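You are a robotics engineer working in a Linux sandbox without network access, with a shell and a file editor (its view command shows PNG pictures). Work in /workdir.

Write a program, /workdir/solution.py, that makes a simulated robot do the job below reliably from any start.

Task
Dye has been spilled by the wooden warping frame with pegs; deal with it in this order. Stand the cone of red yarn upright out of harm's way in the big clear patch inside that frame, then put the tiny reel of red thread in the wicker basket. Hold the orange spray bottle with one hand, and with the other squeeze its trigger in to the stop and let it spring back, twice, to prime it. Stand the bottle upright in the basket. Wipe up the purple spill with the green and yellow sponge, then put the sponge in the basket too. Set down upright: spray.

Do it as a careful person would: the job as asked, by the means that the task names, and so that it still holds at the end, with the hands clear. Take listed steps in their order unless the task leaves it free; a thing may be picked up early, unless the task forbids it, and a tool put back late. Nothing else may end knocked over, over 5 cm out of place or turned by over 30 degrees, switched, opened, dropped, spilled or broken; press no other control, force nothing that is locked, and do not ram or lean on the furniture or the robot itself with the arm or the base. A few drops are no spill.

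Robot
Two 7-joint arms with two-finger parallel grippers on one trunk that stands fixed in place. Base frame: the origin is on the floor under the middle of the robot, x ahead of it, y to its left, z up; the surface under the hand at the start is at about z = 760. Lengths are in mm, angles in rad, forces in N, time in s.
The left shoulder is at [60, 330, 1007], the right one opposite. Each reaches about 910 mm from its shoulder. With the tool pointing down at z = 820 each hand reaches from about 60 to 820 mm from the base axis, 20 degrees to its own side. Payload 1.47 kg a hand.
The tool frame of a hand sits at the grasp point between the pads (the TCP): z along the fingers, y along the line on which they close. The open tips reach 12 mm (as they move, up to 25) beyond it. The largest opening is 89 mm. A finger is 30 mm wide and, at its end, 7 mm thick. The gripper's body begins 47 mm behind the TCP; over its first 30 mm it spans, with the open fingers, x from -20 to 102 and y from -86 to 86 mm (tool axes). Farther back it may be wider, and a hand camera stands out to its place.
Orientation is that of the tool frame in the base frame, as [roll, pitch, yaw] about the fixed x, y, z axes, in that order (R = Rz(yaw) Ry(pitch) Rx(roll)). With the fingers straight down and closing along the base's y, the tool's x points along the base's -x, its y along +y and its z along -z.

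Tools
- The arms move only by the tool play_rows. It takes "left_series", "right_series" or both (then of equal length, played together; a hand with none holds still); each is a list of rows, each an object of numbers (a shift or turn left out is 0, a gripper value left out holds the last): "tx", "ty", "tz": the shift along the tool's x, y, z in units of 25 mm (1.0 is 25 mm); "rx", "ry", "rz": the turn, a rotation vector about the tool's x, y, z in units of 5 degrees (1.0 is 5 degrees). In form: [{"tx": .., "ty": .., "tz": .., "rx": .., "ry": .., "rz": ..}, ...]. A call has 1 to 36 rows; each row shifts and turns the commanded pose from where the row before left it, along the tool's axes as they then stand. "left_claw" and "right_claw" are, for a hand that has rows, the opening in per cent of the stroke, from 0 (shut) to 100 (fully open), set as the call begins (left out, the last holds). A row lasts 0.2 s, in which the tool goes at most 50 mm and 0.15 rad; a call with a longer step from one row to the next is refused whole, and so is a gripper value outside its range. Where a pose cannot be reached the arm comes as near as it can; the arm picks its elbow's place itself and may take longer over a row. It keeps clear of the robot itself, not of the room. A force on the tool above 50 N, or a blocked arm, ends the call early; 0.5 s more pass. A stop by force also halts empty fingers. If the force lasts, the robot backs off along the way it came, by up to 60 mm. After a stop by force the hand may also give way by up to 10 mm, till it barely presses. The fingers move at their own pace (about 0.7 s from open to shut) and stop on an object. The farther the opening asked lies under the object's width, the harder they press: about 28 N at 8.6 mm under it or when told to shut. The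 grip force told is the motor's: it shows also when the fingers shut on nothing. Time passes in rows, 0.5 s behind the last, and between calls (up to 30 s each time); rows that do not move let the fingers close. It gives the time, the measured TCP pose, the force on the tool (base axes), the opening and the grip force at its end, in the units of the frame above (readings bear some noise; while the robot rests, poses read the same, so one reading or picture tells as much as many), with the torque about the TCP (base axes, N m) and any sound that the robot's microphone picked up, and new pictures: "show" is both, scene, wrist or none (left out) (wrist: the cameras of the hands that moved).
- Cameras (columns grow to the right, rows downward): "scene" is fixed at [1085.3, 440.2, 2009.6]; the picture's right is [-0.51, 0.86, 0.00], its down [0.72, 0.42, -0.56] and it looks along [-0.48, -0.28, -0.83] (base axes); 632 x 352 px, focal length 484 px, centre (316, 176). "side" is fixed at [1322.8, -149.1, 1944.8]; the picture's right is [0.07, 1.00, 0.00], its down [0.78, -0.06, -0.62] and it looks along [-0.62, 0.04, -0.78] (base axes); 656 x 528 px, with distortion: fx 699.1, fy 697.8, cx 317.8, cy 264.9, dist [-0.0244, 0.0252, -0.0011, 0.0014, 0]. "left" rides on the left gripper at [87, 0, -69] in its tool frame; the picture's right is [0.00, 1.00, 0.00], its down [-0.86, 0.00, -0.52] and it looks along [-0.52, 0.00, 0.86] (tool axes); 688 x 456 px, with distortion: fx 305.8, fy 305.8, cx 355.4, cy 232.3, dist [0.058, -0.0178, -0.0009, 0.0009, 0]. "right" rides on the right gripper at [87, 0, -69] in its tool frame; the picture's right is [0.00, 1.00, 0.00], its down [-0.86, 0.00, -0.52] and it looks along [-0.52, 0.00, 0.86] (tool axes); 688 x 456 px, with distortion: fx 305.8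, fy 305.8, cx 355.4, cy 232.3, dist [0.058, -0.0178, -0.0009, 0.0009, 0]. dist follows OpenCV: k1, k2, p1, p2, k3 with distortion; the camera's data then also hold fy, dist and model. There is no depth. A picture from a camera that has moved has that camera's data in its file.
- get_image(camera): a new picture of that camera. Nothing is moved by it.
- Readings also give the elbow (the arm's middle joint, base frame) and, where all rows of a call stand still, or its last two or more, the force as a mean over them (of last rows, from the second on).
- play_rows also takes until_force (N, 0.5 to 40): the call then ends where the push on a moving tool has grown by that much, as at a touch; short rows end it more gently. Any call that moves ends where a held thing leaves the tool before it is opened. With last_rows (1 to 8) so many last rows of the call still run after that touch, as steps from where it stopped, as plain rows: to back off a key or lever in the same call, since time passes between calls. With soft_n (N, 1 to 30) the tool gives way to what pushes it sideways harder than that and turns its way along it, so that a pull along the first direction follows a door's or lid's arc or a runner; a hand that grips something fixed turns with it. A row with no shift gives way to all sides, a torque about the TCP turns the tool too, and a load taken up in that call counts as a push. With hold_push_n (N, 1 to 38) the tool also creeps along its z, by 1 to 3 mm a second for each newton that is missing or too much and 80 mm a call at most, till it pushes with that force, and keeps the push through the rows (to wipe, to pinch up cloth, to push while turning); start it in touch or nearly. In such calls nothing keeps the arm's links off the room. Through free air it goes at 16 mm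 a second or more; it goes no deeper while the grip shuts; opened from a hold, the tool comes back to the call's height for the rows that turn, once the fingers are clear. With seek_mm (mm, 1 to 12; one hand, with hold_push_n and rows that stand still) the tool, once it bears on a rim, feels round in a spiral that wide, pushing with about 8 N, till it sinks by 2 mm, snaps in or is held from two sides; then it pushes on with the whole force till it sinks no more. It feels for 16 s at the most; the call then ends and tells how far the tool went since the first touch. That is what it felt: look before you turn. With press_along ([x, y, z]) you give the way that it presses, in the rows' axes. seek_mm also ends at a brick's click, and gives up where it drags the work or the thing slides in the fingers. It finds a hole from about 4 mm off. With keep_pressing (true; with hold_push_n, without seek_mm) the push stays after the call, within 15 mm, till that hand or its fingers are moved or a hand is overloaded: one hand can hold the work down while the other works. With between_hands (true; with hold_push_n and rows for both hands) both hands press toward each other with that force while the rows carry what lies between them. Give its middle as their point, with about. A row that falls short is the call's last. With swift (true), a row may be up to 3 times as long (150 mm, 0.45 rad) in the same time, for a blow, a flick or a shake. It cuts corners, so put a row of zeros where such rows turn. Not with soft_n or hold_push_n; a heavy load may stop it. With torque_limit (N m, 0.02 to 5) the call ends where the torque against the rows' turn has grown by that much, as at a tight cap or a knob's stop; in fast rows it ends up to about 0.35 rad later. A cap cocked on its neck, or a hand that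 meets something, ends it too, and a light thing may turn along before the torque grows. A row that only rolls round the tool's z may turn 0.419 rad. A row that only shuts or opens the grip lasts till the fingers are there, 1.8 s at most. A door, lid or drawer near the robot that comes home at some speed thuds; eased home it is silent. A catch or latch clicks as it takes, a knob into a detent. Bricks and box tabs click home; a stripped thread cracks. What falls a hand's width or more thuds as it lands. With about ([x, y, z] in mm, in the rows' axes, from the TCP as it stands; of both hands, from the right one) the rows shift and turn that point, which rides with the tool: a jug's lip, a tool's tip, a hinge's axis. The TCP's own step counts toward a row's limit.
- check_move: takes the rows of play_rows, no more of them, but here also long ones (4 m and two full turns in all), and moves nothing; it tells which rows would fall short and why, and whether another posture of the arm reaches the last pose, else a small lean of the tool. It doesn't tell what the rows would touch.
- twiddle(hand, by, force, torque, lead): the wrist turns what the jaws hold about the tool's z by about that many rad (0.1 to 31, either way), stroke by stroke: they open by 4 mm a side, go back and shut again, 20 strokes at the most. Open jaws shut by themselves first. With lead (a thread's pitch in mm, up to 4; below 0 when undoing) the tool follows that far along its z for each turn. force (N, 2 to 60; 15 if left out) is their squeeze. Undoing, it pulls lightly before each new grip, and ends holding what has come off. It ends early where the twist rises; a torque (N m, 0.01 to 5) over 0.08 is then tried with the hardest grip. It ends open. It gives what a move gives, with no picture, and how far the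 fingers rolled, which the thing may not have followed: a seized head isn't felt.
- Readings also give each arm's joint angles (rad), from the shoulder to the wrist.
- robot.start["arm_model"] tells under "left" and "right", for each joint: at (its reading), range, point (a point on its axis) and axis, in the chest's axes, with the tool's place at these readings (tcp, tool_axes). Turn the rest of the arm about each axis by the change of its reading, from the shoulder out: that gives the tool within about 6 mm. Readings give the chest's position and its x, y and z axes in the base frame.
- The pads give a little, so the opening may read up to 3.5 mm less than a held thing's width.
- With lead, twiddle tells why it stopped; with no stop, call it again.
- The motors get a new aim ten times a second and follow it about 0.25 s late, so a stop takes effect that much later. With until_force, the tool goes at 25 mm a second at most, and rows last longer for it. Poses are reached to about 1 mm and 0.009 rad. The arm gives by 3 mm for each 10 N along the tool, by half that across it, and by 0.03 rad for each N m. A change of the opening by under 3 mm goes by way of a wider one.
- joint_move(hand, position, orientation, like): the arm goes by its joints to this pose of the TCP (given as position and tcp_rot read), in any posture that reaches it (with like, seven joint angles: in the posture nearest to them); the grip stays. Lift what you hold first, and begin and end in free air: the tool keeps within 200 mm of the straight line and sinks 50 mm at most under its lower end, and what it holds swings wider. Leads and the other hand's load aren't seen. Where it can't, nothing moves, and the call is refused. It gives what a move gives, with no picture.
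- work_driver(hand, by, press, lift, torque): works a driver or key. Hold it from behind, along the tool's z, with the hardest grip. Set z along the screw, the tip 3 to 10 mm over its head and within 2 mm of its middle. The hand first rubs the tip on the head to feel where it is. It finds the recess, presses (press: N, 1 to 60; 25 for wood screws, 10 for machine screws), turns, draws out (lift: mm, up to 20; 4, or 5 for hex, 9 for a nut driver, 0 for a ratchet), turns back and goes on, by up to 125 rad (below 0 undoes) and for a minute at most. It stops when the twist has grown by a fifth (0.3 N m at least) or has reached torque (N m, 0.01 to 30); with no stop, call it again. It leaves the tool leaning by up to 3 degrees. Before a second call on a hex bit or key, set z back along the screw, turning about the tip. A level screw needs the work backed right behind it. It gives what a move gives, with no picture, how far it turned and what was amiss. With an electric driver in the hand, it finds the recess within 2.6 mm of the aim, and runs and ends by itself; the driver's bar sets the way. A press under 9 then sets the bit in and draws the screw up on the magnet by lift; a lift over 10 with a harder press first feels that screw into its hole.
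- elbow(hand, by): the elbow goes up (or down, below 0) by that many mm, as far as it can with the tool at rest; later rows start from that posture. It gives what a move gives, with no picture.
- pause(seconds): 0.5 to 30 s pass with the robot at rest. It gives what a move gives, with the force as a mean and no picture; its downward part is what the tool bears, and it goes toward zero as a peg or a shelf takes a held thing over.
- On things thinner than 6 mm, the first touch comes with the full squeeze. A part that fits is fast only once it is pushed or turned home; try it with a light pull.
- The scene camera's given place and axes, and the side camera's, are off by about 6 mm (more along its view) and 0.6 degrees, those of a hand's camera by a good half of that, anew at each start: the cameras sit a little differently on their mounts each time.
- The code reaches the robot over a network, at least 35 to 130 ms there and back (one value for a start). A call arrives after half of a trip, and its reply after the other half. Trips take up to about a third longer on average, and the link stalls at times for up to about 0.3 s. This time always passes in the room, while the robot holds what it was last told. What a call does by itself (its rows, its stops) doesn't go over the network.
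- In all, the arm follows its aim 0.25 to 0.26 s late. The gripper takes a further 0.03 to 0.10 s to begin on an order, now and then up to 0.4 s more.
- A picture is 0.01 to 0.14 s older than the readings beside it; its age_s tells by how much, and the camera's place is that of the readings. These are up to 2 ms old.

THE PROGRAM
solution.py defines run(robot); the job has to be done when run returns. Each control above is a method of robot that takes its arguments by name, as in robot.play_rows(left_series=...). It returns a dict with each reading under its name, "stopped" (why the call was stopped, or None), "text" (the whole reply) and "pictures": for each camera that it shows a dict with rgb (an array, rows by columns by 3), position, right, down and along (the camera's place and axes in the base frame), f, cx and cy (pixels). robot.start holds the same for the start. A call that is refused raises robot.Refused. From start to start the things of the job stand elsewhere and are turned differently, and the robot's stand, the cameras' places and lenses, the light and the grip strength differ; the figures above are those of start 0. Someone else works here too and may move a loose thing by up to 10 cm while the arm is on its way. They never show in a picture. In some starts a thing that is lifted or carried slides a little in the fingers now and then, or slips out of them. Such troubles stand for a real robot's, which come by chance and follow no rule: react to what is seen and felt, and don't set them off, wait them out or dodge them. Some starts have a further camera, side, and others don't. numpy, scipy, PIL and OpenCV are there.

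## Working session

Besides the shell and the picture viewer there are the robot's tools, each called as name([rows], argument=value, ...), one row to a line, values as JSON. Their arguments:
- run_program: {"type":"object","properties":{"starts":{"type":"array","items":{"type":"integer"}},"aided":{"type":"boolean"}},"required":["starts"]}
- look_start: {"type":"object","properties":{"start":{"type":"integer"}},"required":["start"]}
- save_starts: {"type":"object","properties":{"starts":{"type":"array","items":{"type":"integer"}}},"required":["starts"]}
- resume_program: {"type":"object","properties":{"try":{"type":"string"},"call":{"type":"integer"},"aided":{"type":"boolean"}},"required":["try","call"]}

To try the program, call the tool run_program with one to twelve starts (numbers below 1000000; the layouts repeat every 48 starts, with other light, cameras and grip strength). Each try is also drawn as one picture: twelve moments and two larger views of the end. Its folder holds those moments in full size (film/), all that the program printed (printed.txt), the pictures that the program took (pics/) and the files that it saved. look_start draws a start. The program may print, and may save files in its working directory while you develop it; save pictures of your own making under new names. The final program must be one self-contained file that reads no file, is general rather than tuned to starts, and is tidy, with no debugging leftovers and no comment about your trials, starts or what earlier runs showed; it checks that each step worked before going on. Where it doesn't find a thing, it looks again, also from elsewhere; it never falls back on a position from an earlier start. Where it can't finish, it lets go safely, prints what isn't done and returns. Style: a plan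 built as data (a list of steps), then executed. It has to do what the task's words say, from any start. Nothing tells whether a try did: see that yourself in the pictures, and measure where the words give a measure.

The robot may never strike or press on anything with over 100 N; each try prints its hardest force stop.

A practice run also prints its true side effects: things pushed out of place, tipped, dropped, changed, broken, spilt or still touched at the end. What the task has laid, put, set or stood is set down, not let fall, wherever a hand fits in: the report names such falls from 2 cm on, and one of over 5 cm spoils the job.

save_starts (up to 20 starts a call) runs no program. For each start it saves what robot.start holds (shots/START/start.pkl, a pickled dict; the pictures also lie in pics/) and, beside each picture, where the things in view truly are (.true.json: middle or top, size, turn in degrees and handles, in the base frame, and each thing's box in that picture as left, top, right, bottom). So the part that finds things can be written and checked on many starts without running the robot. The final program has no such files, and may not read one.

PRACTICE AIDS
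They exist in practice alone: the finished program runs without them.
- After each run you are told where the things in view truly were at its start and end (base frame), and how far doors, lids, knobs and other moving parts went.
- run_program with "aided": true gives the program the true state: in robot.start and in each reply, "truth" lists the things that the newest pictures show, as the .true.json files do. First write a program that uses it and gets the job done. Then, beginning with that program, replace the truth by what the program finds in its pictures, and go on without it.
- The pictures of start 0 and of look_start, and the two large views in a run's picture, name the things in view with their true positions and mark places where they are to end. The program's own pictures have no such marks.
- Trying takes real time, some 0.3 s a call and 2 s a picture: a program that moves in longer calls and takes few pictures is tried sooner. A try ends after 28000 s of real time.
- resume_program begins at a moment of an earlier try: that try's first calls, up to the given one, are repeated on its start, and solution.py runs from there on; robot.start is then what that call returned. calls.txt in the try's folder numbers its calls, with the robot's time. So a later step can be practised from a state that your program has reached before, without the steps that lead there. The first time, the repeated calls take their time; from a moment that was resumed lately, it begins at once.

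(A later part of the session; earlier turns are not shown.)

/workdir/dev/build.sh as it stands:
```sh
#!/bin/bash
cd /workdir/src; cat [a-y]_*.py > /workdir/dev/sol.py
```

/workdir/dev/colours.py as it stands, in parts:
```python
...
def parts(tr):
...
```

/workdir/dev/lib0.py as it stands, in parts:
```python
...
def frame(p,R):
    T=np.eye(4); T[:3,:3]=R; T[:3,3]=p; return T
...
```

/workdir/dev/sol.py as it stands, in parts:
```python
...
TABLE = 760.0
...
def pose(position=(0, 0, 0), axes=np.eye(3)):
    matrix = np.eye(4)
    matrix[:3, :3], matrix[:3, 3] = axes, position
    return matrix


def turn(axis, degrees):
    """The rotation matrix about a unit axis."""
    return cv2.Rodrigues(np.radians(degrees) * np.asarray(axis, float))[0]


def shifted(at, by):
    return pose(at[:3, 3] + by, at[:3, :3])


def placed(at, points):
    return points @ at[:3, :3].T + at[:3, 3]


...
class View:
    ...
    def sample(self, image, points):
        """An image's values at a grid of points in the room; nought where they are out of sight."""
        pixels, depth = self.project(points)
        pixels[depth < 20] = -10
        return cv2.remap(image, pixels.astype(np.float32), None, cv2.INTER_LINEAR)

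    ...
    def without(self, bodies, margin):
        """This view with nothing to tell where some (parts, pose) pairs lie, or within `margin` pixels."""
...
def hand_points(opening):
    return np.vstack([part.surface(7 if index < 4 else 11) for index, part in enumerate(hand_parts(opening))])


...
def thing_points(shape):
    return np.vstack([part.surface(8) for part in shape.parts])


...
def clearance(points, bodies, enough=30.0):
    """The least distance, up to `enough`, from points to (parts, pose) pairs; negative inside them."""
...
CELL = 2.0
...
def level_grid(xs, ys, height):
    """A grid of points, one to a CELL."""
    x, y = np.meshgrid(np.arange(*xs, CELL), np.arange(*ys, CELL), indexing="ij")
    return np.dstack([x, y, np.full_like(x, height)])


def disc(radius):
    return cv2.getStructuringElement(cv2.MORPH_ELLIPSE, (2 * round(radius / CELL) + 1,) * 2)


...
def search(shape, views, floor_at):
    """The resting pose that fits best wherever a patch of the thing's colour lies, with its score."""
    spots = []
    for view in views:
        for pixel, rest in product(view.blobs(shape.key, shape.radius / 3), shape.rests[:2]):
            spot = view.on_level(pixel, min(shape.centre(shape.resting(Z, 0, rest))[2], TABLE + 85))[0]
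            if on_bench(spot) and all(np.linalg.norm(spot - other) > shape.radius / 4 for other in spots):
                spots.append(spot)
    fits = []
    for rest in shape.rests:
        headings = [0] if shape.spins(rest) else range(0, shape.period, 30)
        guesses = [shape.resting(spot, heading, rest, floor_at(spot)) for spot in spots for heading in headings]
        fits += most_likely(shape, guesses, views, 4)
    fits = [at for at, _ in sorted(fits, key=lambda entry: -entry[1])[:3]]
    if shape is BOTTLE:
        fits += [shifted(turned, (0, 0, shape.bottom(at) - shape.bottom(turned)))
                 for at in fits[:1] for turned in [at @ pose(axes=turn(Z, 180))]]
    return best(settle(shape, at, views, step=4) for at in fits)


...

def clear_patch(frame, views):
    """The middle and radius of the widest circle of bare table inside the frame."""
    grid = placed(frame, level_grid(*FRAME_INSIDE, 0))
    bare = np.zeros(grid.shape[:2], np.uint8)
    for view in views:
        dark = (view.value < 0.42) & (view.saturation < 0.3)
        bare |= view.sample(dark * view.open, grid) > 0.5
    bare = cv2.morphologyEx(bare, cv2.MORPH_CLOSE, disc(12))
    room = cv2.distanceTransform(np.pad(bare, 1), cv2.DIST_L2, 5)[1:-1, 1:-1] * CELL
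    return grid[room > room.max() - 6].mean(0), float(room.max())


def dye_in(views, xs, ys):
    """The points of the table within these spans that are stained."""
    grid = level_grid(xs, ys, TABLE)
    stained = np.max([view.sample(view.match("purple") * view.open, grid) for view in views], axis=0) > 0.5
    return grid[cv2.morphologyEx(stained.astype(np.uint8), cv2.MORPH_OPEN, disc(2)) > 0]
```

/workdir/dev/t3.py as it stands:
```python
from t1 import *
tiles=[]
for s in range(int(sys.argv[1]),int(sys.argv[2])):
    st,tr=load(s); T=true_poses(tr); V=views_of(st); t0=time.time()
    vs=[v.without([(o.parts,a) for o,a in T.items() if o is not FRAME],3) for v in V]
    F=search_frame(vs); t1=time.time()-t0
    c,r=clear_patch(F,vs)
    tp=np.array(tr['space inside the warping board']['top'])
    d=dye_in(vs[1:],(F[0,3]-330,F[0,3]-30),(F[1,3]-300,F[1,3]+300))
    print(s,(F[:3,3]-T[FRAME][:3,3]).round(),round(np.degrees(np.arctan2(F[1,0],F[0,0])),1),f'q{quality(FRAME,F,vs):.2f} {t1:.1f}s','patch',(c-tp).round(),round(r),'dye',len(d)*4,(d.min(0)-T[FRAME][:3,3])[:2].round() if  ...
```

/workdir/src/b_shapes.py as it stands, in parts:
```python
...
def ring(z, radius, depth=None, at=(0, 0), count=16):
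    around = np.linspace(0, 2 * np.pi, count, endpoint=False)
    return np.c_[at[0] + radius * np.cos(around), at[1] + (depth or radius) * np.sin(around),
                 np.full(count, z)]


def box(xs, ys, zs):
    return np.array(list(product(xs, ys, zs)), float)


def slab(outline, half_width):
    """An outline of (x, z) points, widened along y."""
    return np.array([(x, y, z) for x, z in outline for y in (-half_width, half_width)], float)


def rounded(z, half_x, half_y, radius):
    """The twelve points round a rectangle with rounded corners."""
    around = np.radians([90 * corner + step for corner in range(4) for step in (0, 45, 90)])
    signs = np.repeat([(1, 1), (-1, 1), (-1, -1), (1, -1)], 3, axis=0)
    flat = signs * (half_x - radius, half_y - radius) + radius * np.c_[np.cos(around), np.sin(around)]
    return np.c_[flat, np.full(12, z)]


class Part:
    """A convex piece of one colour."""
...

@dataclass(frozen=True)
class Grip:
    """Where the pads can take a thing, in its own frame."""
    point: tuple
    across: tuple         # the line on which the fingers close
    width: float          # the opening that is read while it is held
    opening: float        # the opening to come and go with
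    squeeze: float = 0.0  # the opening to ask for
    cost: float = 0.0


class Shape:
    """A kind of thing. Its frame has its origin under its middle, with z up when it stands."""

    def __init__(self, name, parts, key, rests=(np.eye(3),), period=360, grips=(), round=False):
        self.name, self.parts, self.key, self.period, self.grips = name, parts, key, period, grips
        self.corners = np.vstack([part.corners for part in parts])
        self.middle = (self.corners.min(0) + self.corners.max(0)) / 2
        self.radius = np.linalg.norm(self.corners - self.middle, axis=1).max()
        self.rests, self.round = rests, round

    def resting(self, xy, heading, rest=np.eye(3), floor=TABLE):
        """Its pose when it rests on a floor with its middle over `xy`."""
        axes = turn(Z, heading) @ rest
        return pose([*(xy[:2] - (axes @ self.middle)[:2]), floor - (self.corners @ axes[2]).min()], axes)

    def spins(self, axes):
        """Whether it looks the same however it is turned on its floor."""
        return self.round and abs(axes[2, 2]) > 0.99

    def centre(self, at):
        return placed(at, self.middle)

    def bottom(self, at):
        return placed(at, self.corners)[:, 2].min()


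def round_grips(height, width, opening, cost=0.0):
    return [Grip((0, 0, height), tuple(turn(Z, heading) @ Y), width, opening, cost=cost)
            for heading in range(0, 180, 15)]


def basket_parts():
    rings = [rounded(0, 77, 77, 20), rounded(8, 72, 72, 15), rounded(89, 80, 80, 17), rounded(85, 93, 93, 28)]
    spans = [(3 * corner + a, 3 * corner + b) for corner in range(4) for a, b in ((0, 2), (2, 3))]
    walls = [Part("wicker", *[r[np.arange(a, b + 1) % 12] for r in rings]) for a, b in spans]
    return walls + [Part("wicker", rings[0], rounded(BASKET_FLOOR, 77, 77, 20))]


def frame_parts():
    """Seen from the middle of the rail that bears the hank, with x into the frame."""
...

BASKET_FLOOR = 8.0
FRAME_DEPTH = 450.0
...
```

View /workdir/dev/r.png

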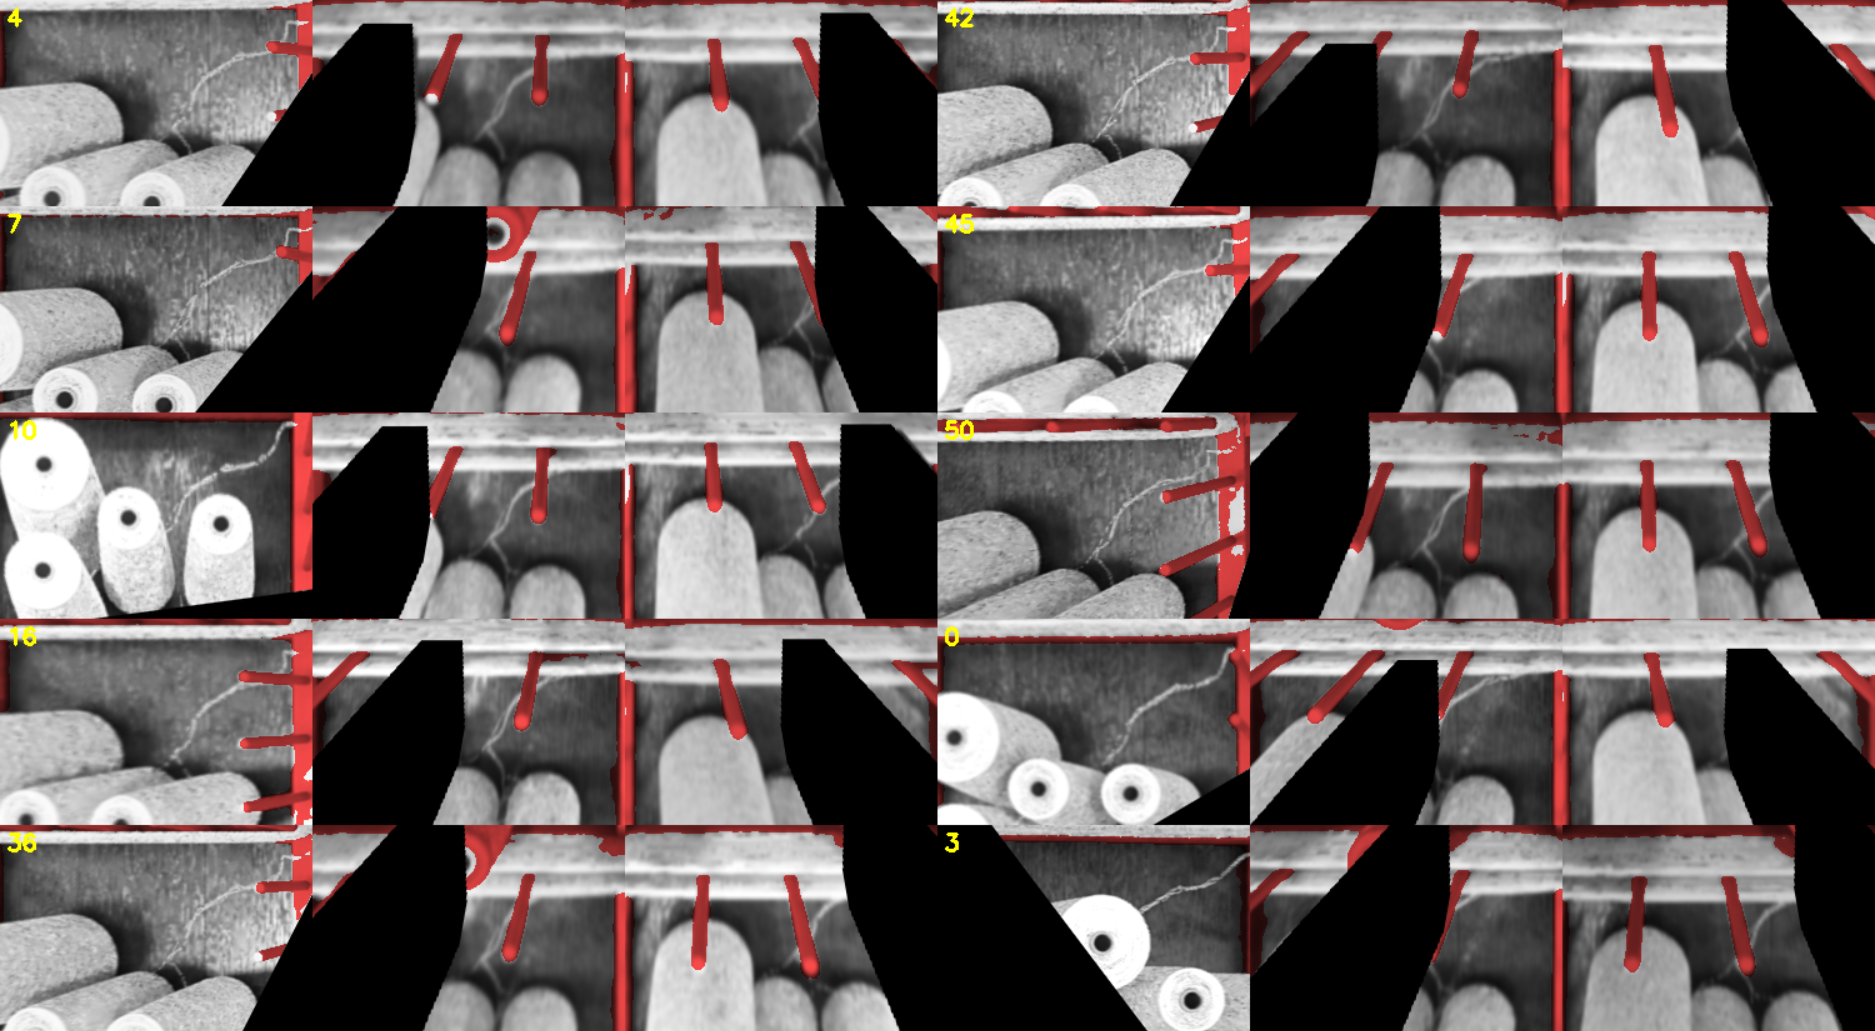

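```bash
cd /workdir/src; python3 - <<'EOF'
s=open('e_find.py').read()
a=s.index('def clear_patch'); b=s.index('def dye_in')
s=s[:a]+'''def clear_patch(frame, views):
    """The middle of the widest stretch of bare table inside the frame, and the room round it."""
    grid = placed(frame, level_grid(*FRAME_INSIDE, 0))
    seen = bare = np.zeros(grid.shape[:2], bool)
    for view in (view.without([(FRAME.parts, frame)], 5) for view in views):
        dark = (view.value < 0.45) & (view.saturation < 0.3)
        seen = seen | (view.sample(view.open, grid) > 0.5)
        bare = bare | (view.sample(dark * view.open, grid) > 0.5)
    taken = cv2.morphologyEx((seen & ~bare).astype(np.uint8), cv2.MORPH_OPEN, disc(24))
    room = cv2.distanceTransform(np.pad(1 - taken, 1), cv2.DIST_L2, 5)[1:-1, 1:-1] * CELL
    stretches = cv2.connectedComponents((room > 0.7 * room.max()).astype(np.uint8))[1]
    return grid[stretches == stretches.flat[room.argmax()]].mean(0), float(room.max())


'''+s[b:]
open('e_find.py','w').write(s)

s=open('b_shapes.py').read()
a=s.index('@dataclass(frozen=True)\nclass Grip'); b=s.index('def basket_parts')
s=s[:a]+'''@dataclass(frozen=True)
class Grip:
    """Where the pads can take a thing, in its own frame."""
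    point: tuple
    across: tuple           # the line on which the fingers close
    back: float             # how far the TCP stays short of the point
    width: float            # the opening that is read while the thing is held
    opening: float          # the opening to come with
    loose: float            # the opening to go with
    squeeze: float = 0.0    # the opening to ask for
    sideways: bool = False  # the fingers must come and go square to the thing's axis
    cost: float = 0.0


class Shape:
    """A kind of thing. Its frame has its origin under its middle, with z up when it stands."""

    def __init__(self, name, parts, key, rests=(np.eye(3),), alike=(0,), period=360, grips=()):
        self.name, self.parts, self.grips = name, parts, grips
        self.key = key        # the colour to search for
        self.rests = rests    # the ways in which it can lie on a floor
        self.period = period  # the turn on the floor after which it looks the same
        self.alike = np.array([pose(axes=turn(Z, degrees)) for degrees in alike])  # the same, about its axis
        self.corners = np.vstack([part.corners for part in parts])
        self.middle = (self.corners.min(0) + self.corners.max(0)) / 2
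        self.radius = np.linalg.norm(self.corners - self.middle, axis=1).max()

    def resting(self, xy, heading, rest=np.eye(3), floor=TABLE):
        """Its pose when it rests on a floor with its middle over `xy`."""
        axes = turn(Z, heading) @ rest
        return pose([*(xy[:2] - (axes @ self.middle)[:2]), floor - (self.corners @ axes[2]).min()], axes)

    def spins(self, axes):
        """Whether it is round and stands on its end."""
        return len(self.alike) == len(ROUND) and abs(axes[2, 2]) > 0.99

    def centre(self, at):
        return placed(at, self.middle)

    def heights(self, at):
        return placed(at, self.corners)[:, 2]


'''+s[b:]
a=s.index('BASKET_FLOOR = 8')
s=s[:a]+'''ROUND = range(0, 360, 15)
BASKET_FLOOR = 8.0
FRAME_DEPTH = 450.0
FRAME_INSIDE = ((23, FRAME_DEPTH - 20), (-228, 228))

CONE = Shape("cone of red yarn",
             [Part("red", ring(0, 41), ring(169, 29.5)), Part("core", ring(169, 16), ring(174, 16))],
             key="red", rests=(np.eye(3), turn(Y, 93.9)), alike=ROUND,
             grips=[Grip((0, 0, 145), (0, 1, 0), 5, 65, 89, 89)])
REEL = Shape("reel of red thread",
             [Part("white", ring(0, 14), ring(4, 14)), Part("crimson", ring(4, 12.5), ring(39, 12.5)),
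              Part("white", ring(39, 14), ring(43, 14))],
             key="crimson", rests=(np.eye(3), turn(Y, 90)), alike=ROUND, period=180,
             grips=[Grip((0, 0, 21.5), (0, 1, 0), back, 26, 60, 40, cost=cost) for back, cost in ((22, 0), (15, 9))])
BOTTLE = Shape("spray bottle",
               [Part("label", ring(0, 38, 23), ring(8, 40, 25), ring(66, 40, 26)),
                Part("orange", ring(66, 40, 26), ring(84, 39, 25), ring(105, 29.5, 20.5), ring(136, 13.5)),
                Part("orange", ring(136, 13.5), ring(161, 13.3)),
                Part("amber", ring(161, 16), ring(181, 16)),
                Part("amber", ring(181, 10), ring(194, 10)),
                Part("white", slab([(-34, 200), (-30, 218), (-22, 222), (45, 225), (45, 202), (10, 194),
                                    (-18, 193)], 12)),
                Part("white", slab([(-40, 184), (-34, 200), (-18, 193), (-34, 181)], 11)),
                Part("amber", box((45, 59), (-8, 8), (206, 222))),
                Part("amber", slab([(33, 200), (42, 200), (47, 174), (39, 174)], 7)),
                Part("amber", slab([(39, 174), (47, 174), (44, 155), (39, 155)], 7))],
               key="orange", rests=(np.eye(3), turn(X, 95), turn(X, -95)),
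               grips=[Grip((0, 0, 208), (0, side, 0), 7, 24, 70, 55) for side in (1, -1)]
               + [Grip((0, 0, 144), (side, 0, 0), 6, 30, 52, 52, sideways=True, cost=30) for side in (1, -1)])
SPONGE = Shape("sponge",
               [Part("yellow", rounded(0, 45, 30, 6), rounded(22, 45, 30, 6)),
                Part("green", rounded(22, 45, 30, 6), rounded(32, 45, 30, 6))],
               key="green", rests=(np.eye(3), turn(X, 180), turn(X, 90), turn(X, -90)), alike=(0, 180),
               period=180,
               grips=[Grip((x, 0, 16), (0, 1, 0), back, 41, 84, 66, squeeze=38, cost=abs(x) / 5 + back / 3 - 5)
                      for x in (-15, 0, 15) for back in (16, 25)])
BASKET = Shape("wicker basket", basket_parts(), key="wicker", period=90)
FRAME = Shape("warping frame", frame_parts(), key="wood")


'''
open('b_shapes.py','w').write(s)
s=open('e_find.py').read()
s=s.replace("shape.bottom(at) - shape.bottom(turned)","shape.heights(at).min() - shape.heights(turned).min()")
open('e_find.py','w').write(s)
EOF
cd ../dev; ./build.sh; sed -i 's/c,r=clear_patch(F,vs)/c,r=clear_patch(F,vs[1:])/' t3.py; (python3 t3.py 0 30 > /tmp/a.txt &  python3 t3.py 30 60 > /tmp/b.txt; wait); cat /tmp/a.txt /tmp/b.txt | awk -F'patch' '{split($2,a,"dye"); printf "%s; ", a[1]}'
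cat > t5.py <<'EOF'
from sol import *
import time
B=[(BASKET.parts,np.eye(4))]
def hand(tool,op): return placed(tool,hand_points(op))
def gap(shape,at,tool,op,bodies):
    g=30
    for dz in (0,25,50,80,120,160,200):
        g=clearance(hand(shifted(tool,(0,0,dz)),op),bodies,g)
        p=placed(shifted(at,(0,0,dz)),thing_points(shape))
        g=clearance(p,[([q for q in parts if q is not BASKET.parts[-1]],a) for parts,a in bodies],g)
    return g
def tool_for(at,point,back,lean,flip=1):
    z=turn(Y,lean)@-Z; y=flip*Y
    return at@pose(np.array(point)-back*z,np.c_[np.cross(y,z),y,z])
if __name__=='__main__':
  from scipy.optimize import differential_evolution as de
  import sys
  back,lift=float(sys.argv[1]),float(sys.argv[2])
  def f(v,show=False):
    b=pose((v[0],v[1],8),turn(Z,v[2])); s=pose((v[3],v[4],8+lift),turn(Z,v[5]))
    g1=clearance(placed(b,thing_points(BOTTLE)),[(BASKET.parts[:-1],np.eye(4))])
    if g1<0: return -g1+30
    t=tool_for(s,(v[6],0,16),back,v[7])
    g2=gap(SPONGE,s,t,66,B+[(BOTTLE.parts,b)])
    if show: print(back,lift,np.round(v),round(g1,1),round(g2,1),flush=True)
    return -min(g1+2,g2)
  for seed in range(2):
    r=de(f,[(0,50),(0,50),(-180,180),(-50,10),(-50,10),(-180,180),(-25,25),(-30,30)],maxiter=70,popsize=8,seed=seed,polish=False,tol=0)
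    f(r.x,True)
EOF
echo; time (python3 t5.py 16 0 > /tmp/a.txt & python3 t5.py 25 0 > /tmp/b.txt; wait); cat /tmp/a.txt /tmp/b.txt
```

```text
 [ 14. -49.   0.] 118 ;  [ 11. -75.   0.] 119 ;  [ 18. -35.   0.] 125 ;  [ 26. -48.   0.] 125 ;  [ 15. -54.   0.] 120 ;  [ 14. -44.   0.] 121 ;  [ 12. -58.   0.] 120 ;  [  5. -62.   0.] 118 ;  [ 15. -71.   0.] 119 ;  [ 16. -39.   0.] 122 ;  [  9. -42.   0.] 120 ;  [ 15. -43.   0.] 122 ;  [ 12. -45.   0.] 122 ;  [ 14. -48.   0.] 123 ;  [ 13. -41.   0.] 124 ;  [ 25. -41.   0.] 124 ;  [ 13. -54.   0.] 117 ;  [ 14. -45.   0.] 120 ;  [ 16. -40.   0.] 122 ;  [ 22. -33.   0.] 122 ;  [  5. -42.   0.] 116 ;  [ 16. -40.   0.] 118 ;  [  7. -56.   0.] 119 ;  [ 15. -37.   0.] 118 ;  [ 11. -42.   0.] 119 ;  [ 17. -56.   0.] 120 ;  [ 24. -48.   0.] 125 ;  [ 14. -53.   0.] 119 ;  [ 17. -42.   0.] 124 ;  [ 17. -62.   0.] 122 ;  [ 10. -44.   0.] 117 ;  [ 16. -37.   0.] 120 ;  [ 15. -41.   0.] 122 ;  [ 16. -40.   0.] 120 ;  [ 17. -42.   0.] 125 ;  [ 10. -52.   0.] 119 ;  [ 22. -40.   0.] 122 ;  [ 56. -33.   0.] 130 ;  [ 13. -47.   0.] 120 ;  [ 16. -40.   0.] 121 ;  [ 21. -47.   0.] 120 ;  [ 12. -60.   0.] 118 ;  [ 16. -65.   0.] 120 ;  [  7. -46.   0.] 116 ;  [ 17. -58.   0.] 120 ;  [ 23. -62.   0.] 120 ;  [ 19. -33.   0.] 122 ;  [ 17. -56.   0.] 126 ;  [ 12. -56.   0.] 122 ;  [ 18. -66.   0.] 120 ;  [ 25. -73.   0.] 120 ;  [ 18. -40.   0.] 124 ;  [ 13. -68.   0.] 119 ;  [ 11. -45.   0.] 122 ;  [ 57. -84.   0.] 169 ;  [ 13. -41.   0.] 124 ;  [ 19. -39.   0.] 126 ;  [ 21. -74.   0.] 120 ;  [ 16. -59.   0.] 121 ;  [ 14. -41.   0.] 118 ; 
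16.0 0.0 [ 23.  44. -22. -11. -23. -77.  20.  -4.] 1.5 -1.1
16.0 0.0 [ 47.  23. -82. -24.   8.   1.  -1.  -5.] 0.4 -0.0
25.0 0.0 [ 40.  32. -67. -19. -13.  39.  -0.  -4.] 2.6 1.5
25.0 0.0 [ 41.  31. 113. -13. -20. 153.  11.  12.] 3.6 1.7
real	0m39.771s
user	1m12.591s
sys	0m0.136s
```

```bash
cd /workdir/dev; cat > t6.py <<'EOF'
from t5 import *
from scipy.optimize import differential_evolution as de
import sys
def parts_gap(s,t,b,op):
    out=[]
    for pts,bod in ((lambda dz:hand(shifted(t,(0,0,dz)),op),B),(lambda dz:hand(shifted(t,(0,0,dz)),op),[(BOTTLE.parts,b)]),
      (lambda dz:placed(shifted(s,(0,0,dz)),thing_points(SPONGE)),[(BASKET.parts[:-1],np.eye(4))]),(lambda dz:placed(shifted(s,(0,0,dz)),thing_points(SPONGE)),[(BOTTLE.parts,b)])):
        out.append(round(min(clearance(pts(dz),bod) for dz in (0,25,50,80,120,160,200)),1))
    return out
back,lift=float(sys.argv[1]),float(sys.argv[2])
def f(v,show=False):
    b=pose((v[0],v[1],8),turn(Z,v[2])); s=pose((v[3],v[4],8+lift),turn(Z,v[5]))
    g1=clearance(placed(b,thing_points(BOTTLE)),[(BASKET.parts[:-1],np.eye(4))])
    if g1<1: return -g1+30
    t=tool_for(s,(v[6],0,16),back,v[7])
    g2=gap(SPONGE,s,t,64,B+[(BOTTLE.parts,b)])
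    if show: print(back,lift,np.round(v),round(g1,1),round(g2,1),'hand-basket hand-bottle sp-basket sp-bottle',*parts_gap(s,t,b,64),flush=True)
    return -min(g1+2,g2)
for seed in range(3):
    r=de(f,[(15,50),(15,50),(-180,180),(-50,15),(-50,15),(-180,180),(-30,30),(-45,45)],maxiter=200,popsize=8,seed=seed,polish=False,tol=0)
    f(r.x,True)
EOF
time (python3 t6.py 25 0 > /tmp/a.txt & python3 t6.py 25 12 > /tmp/b.txt; wait); cat /tmp/a.txt /tmp/b.txt
```

```text
25.0 0.0 [ 38.  36. -47. -16. -17.  43.  16.  -9.] 3.0 5.0 hand-basket hand-bottle sp-basket sp-bottle 6.3 5.7 5.0 5.0
25.0 0.0 [ 43.  32. 109. -16. -15. -26. -14.  -3.] 3.0 5.0 hand-basket hand-bottle sp-basket sp-bottle 5.0 5.2 5.1 5.0
25.0 0.0 [ 39.  34. 124. -12. -17. -76.  17.   3.] 2.9 4.8 hand-basket hand-bottle sp-basket sp-bottle 4.8 4.9 5.4 4.8
25.0 12.0 [ 40.  30. -68. -14. -22. -25. -20.  -2.] 5.3 7.3 hand-basket hand-bottle sp-basket sp-bottle 7.3 7.3 7.3 7.3
25.0 12.0 [ 30.  40. 157. -22. -15. 114. -26.   2.] 5.2 7.2 hand-basket hand-bottle sp-basket sp-bottle 7.2 7.2 7.2 7.2
25.0 12.0 [ 40.  30. -66. -14. -23. -24. -14.  -6.] 5.3 7.3 hand-basket hand-bottle sp-basket sp-bottle 7.3 7.3 7.3 7.3
real	2m53.210s
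user	5m39.685s
sys	0m0.148s
```

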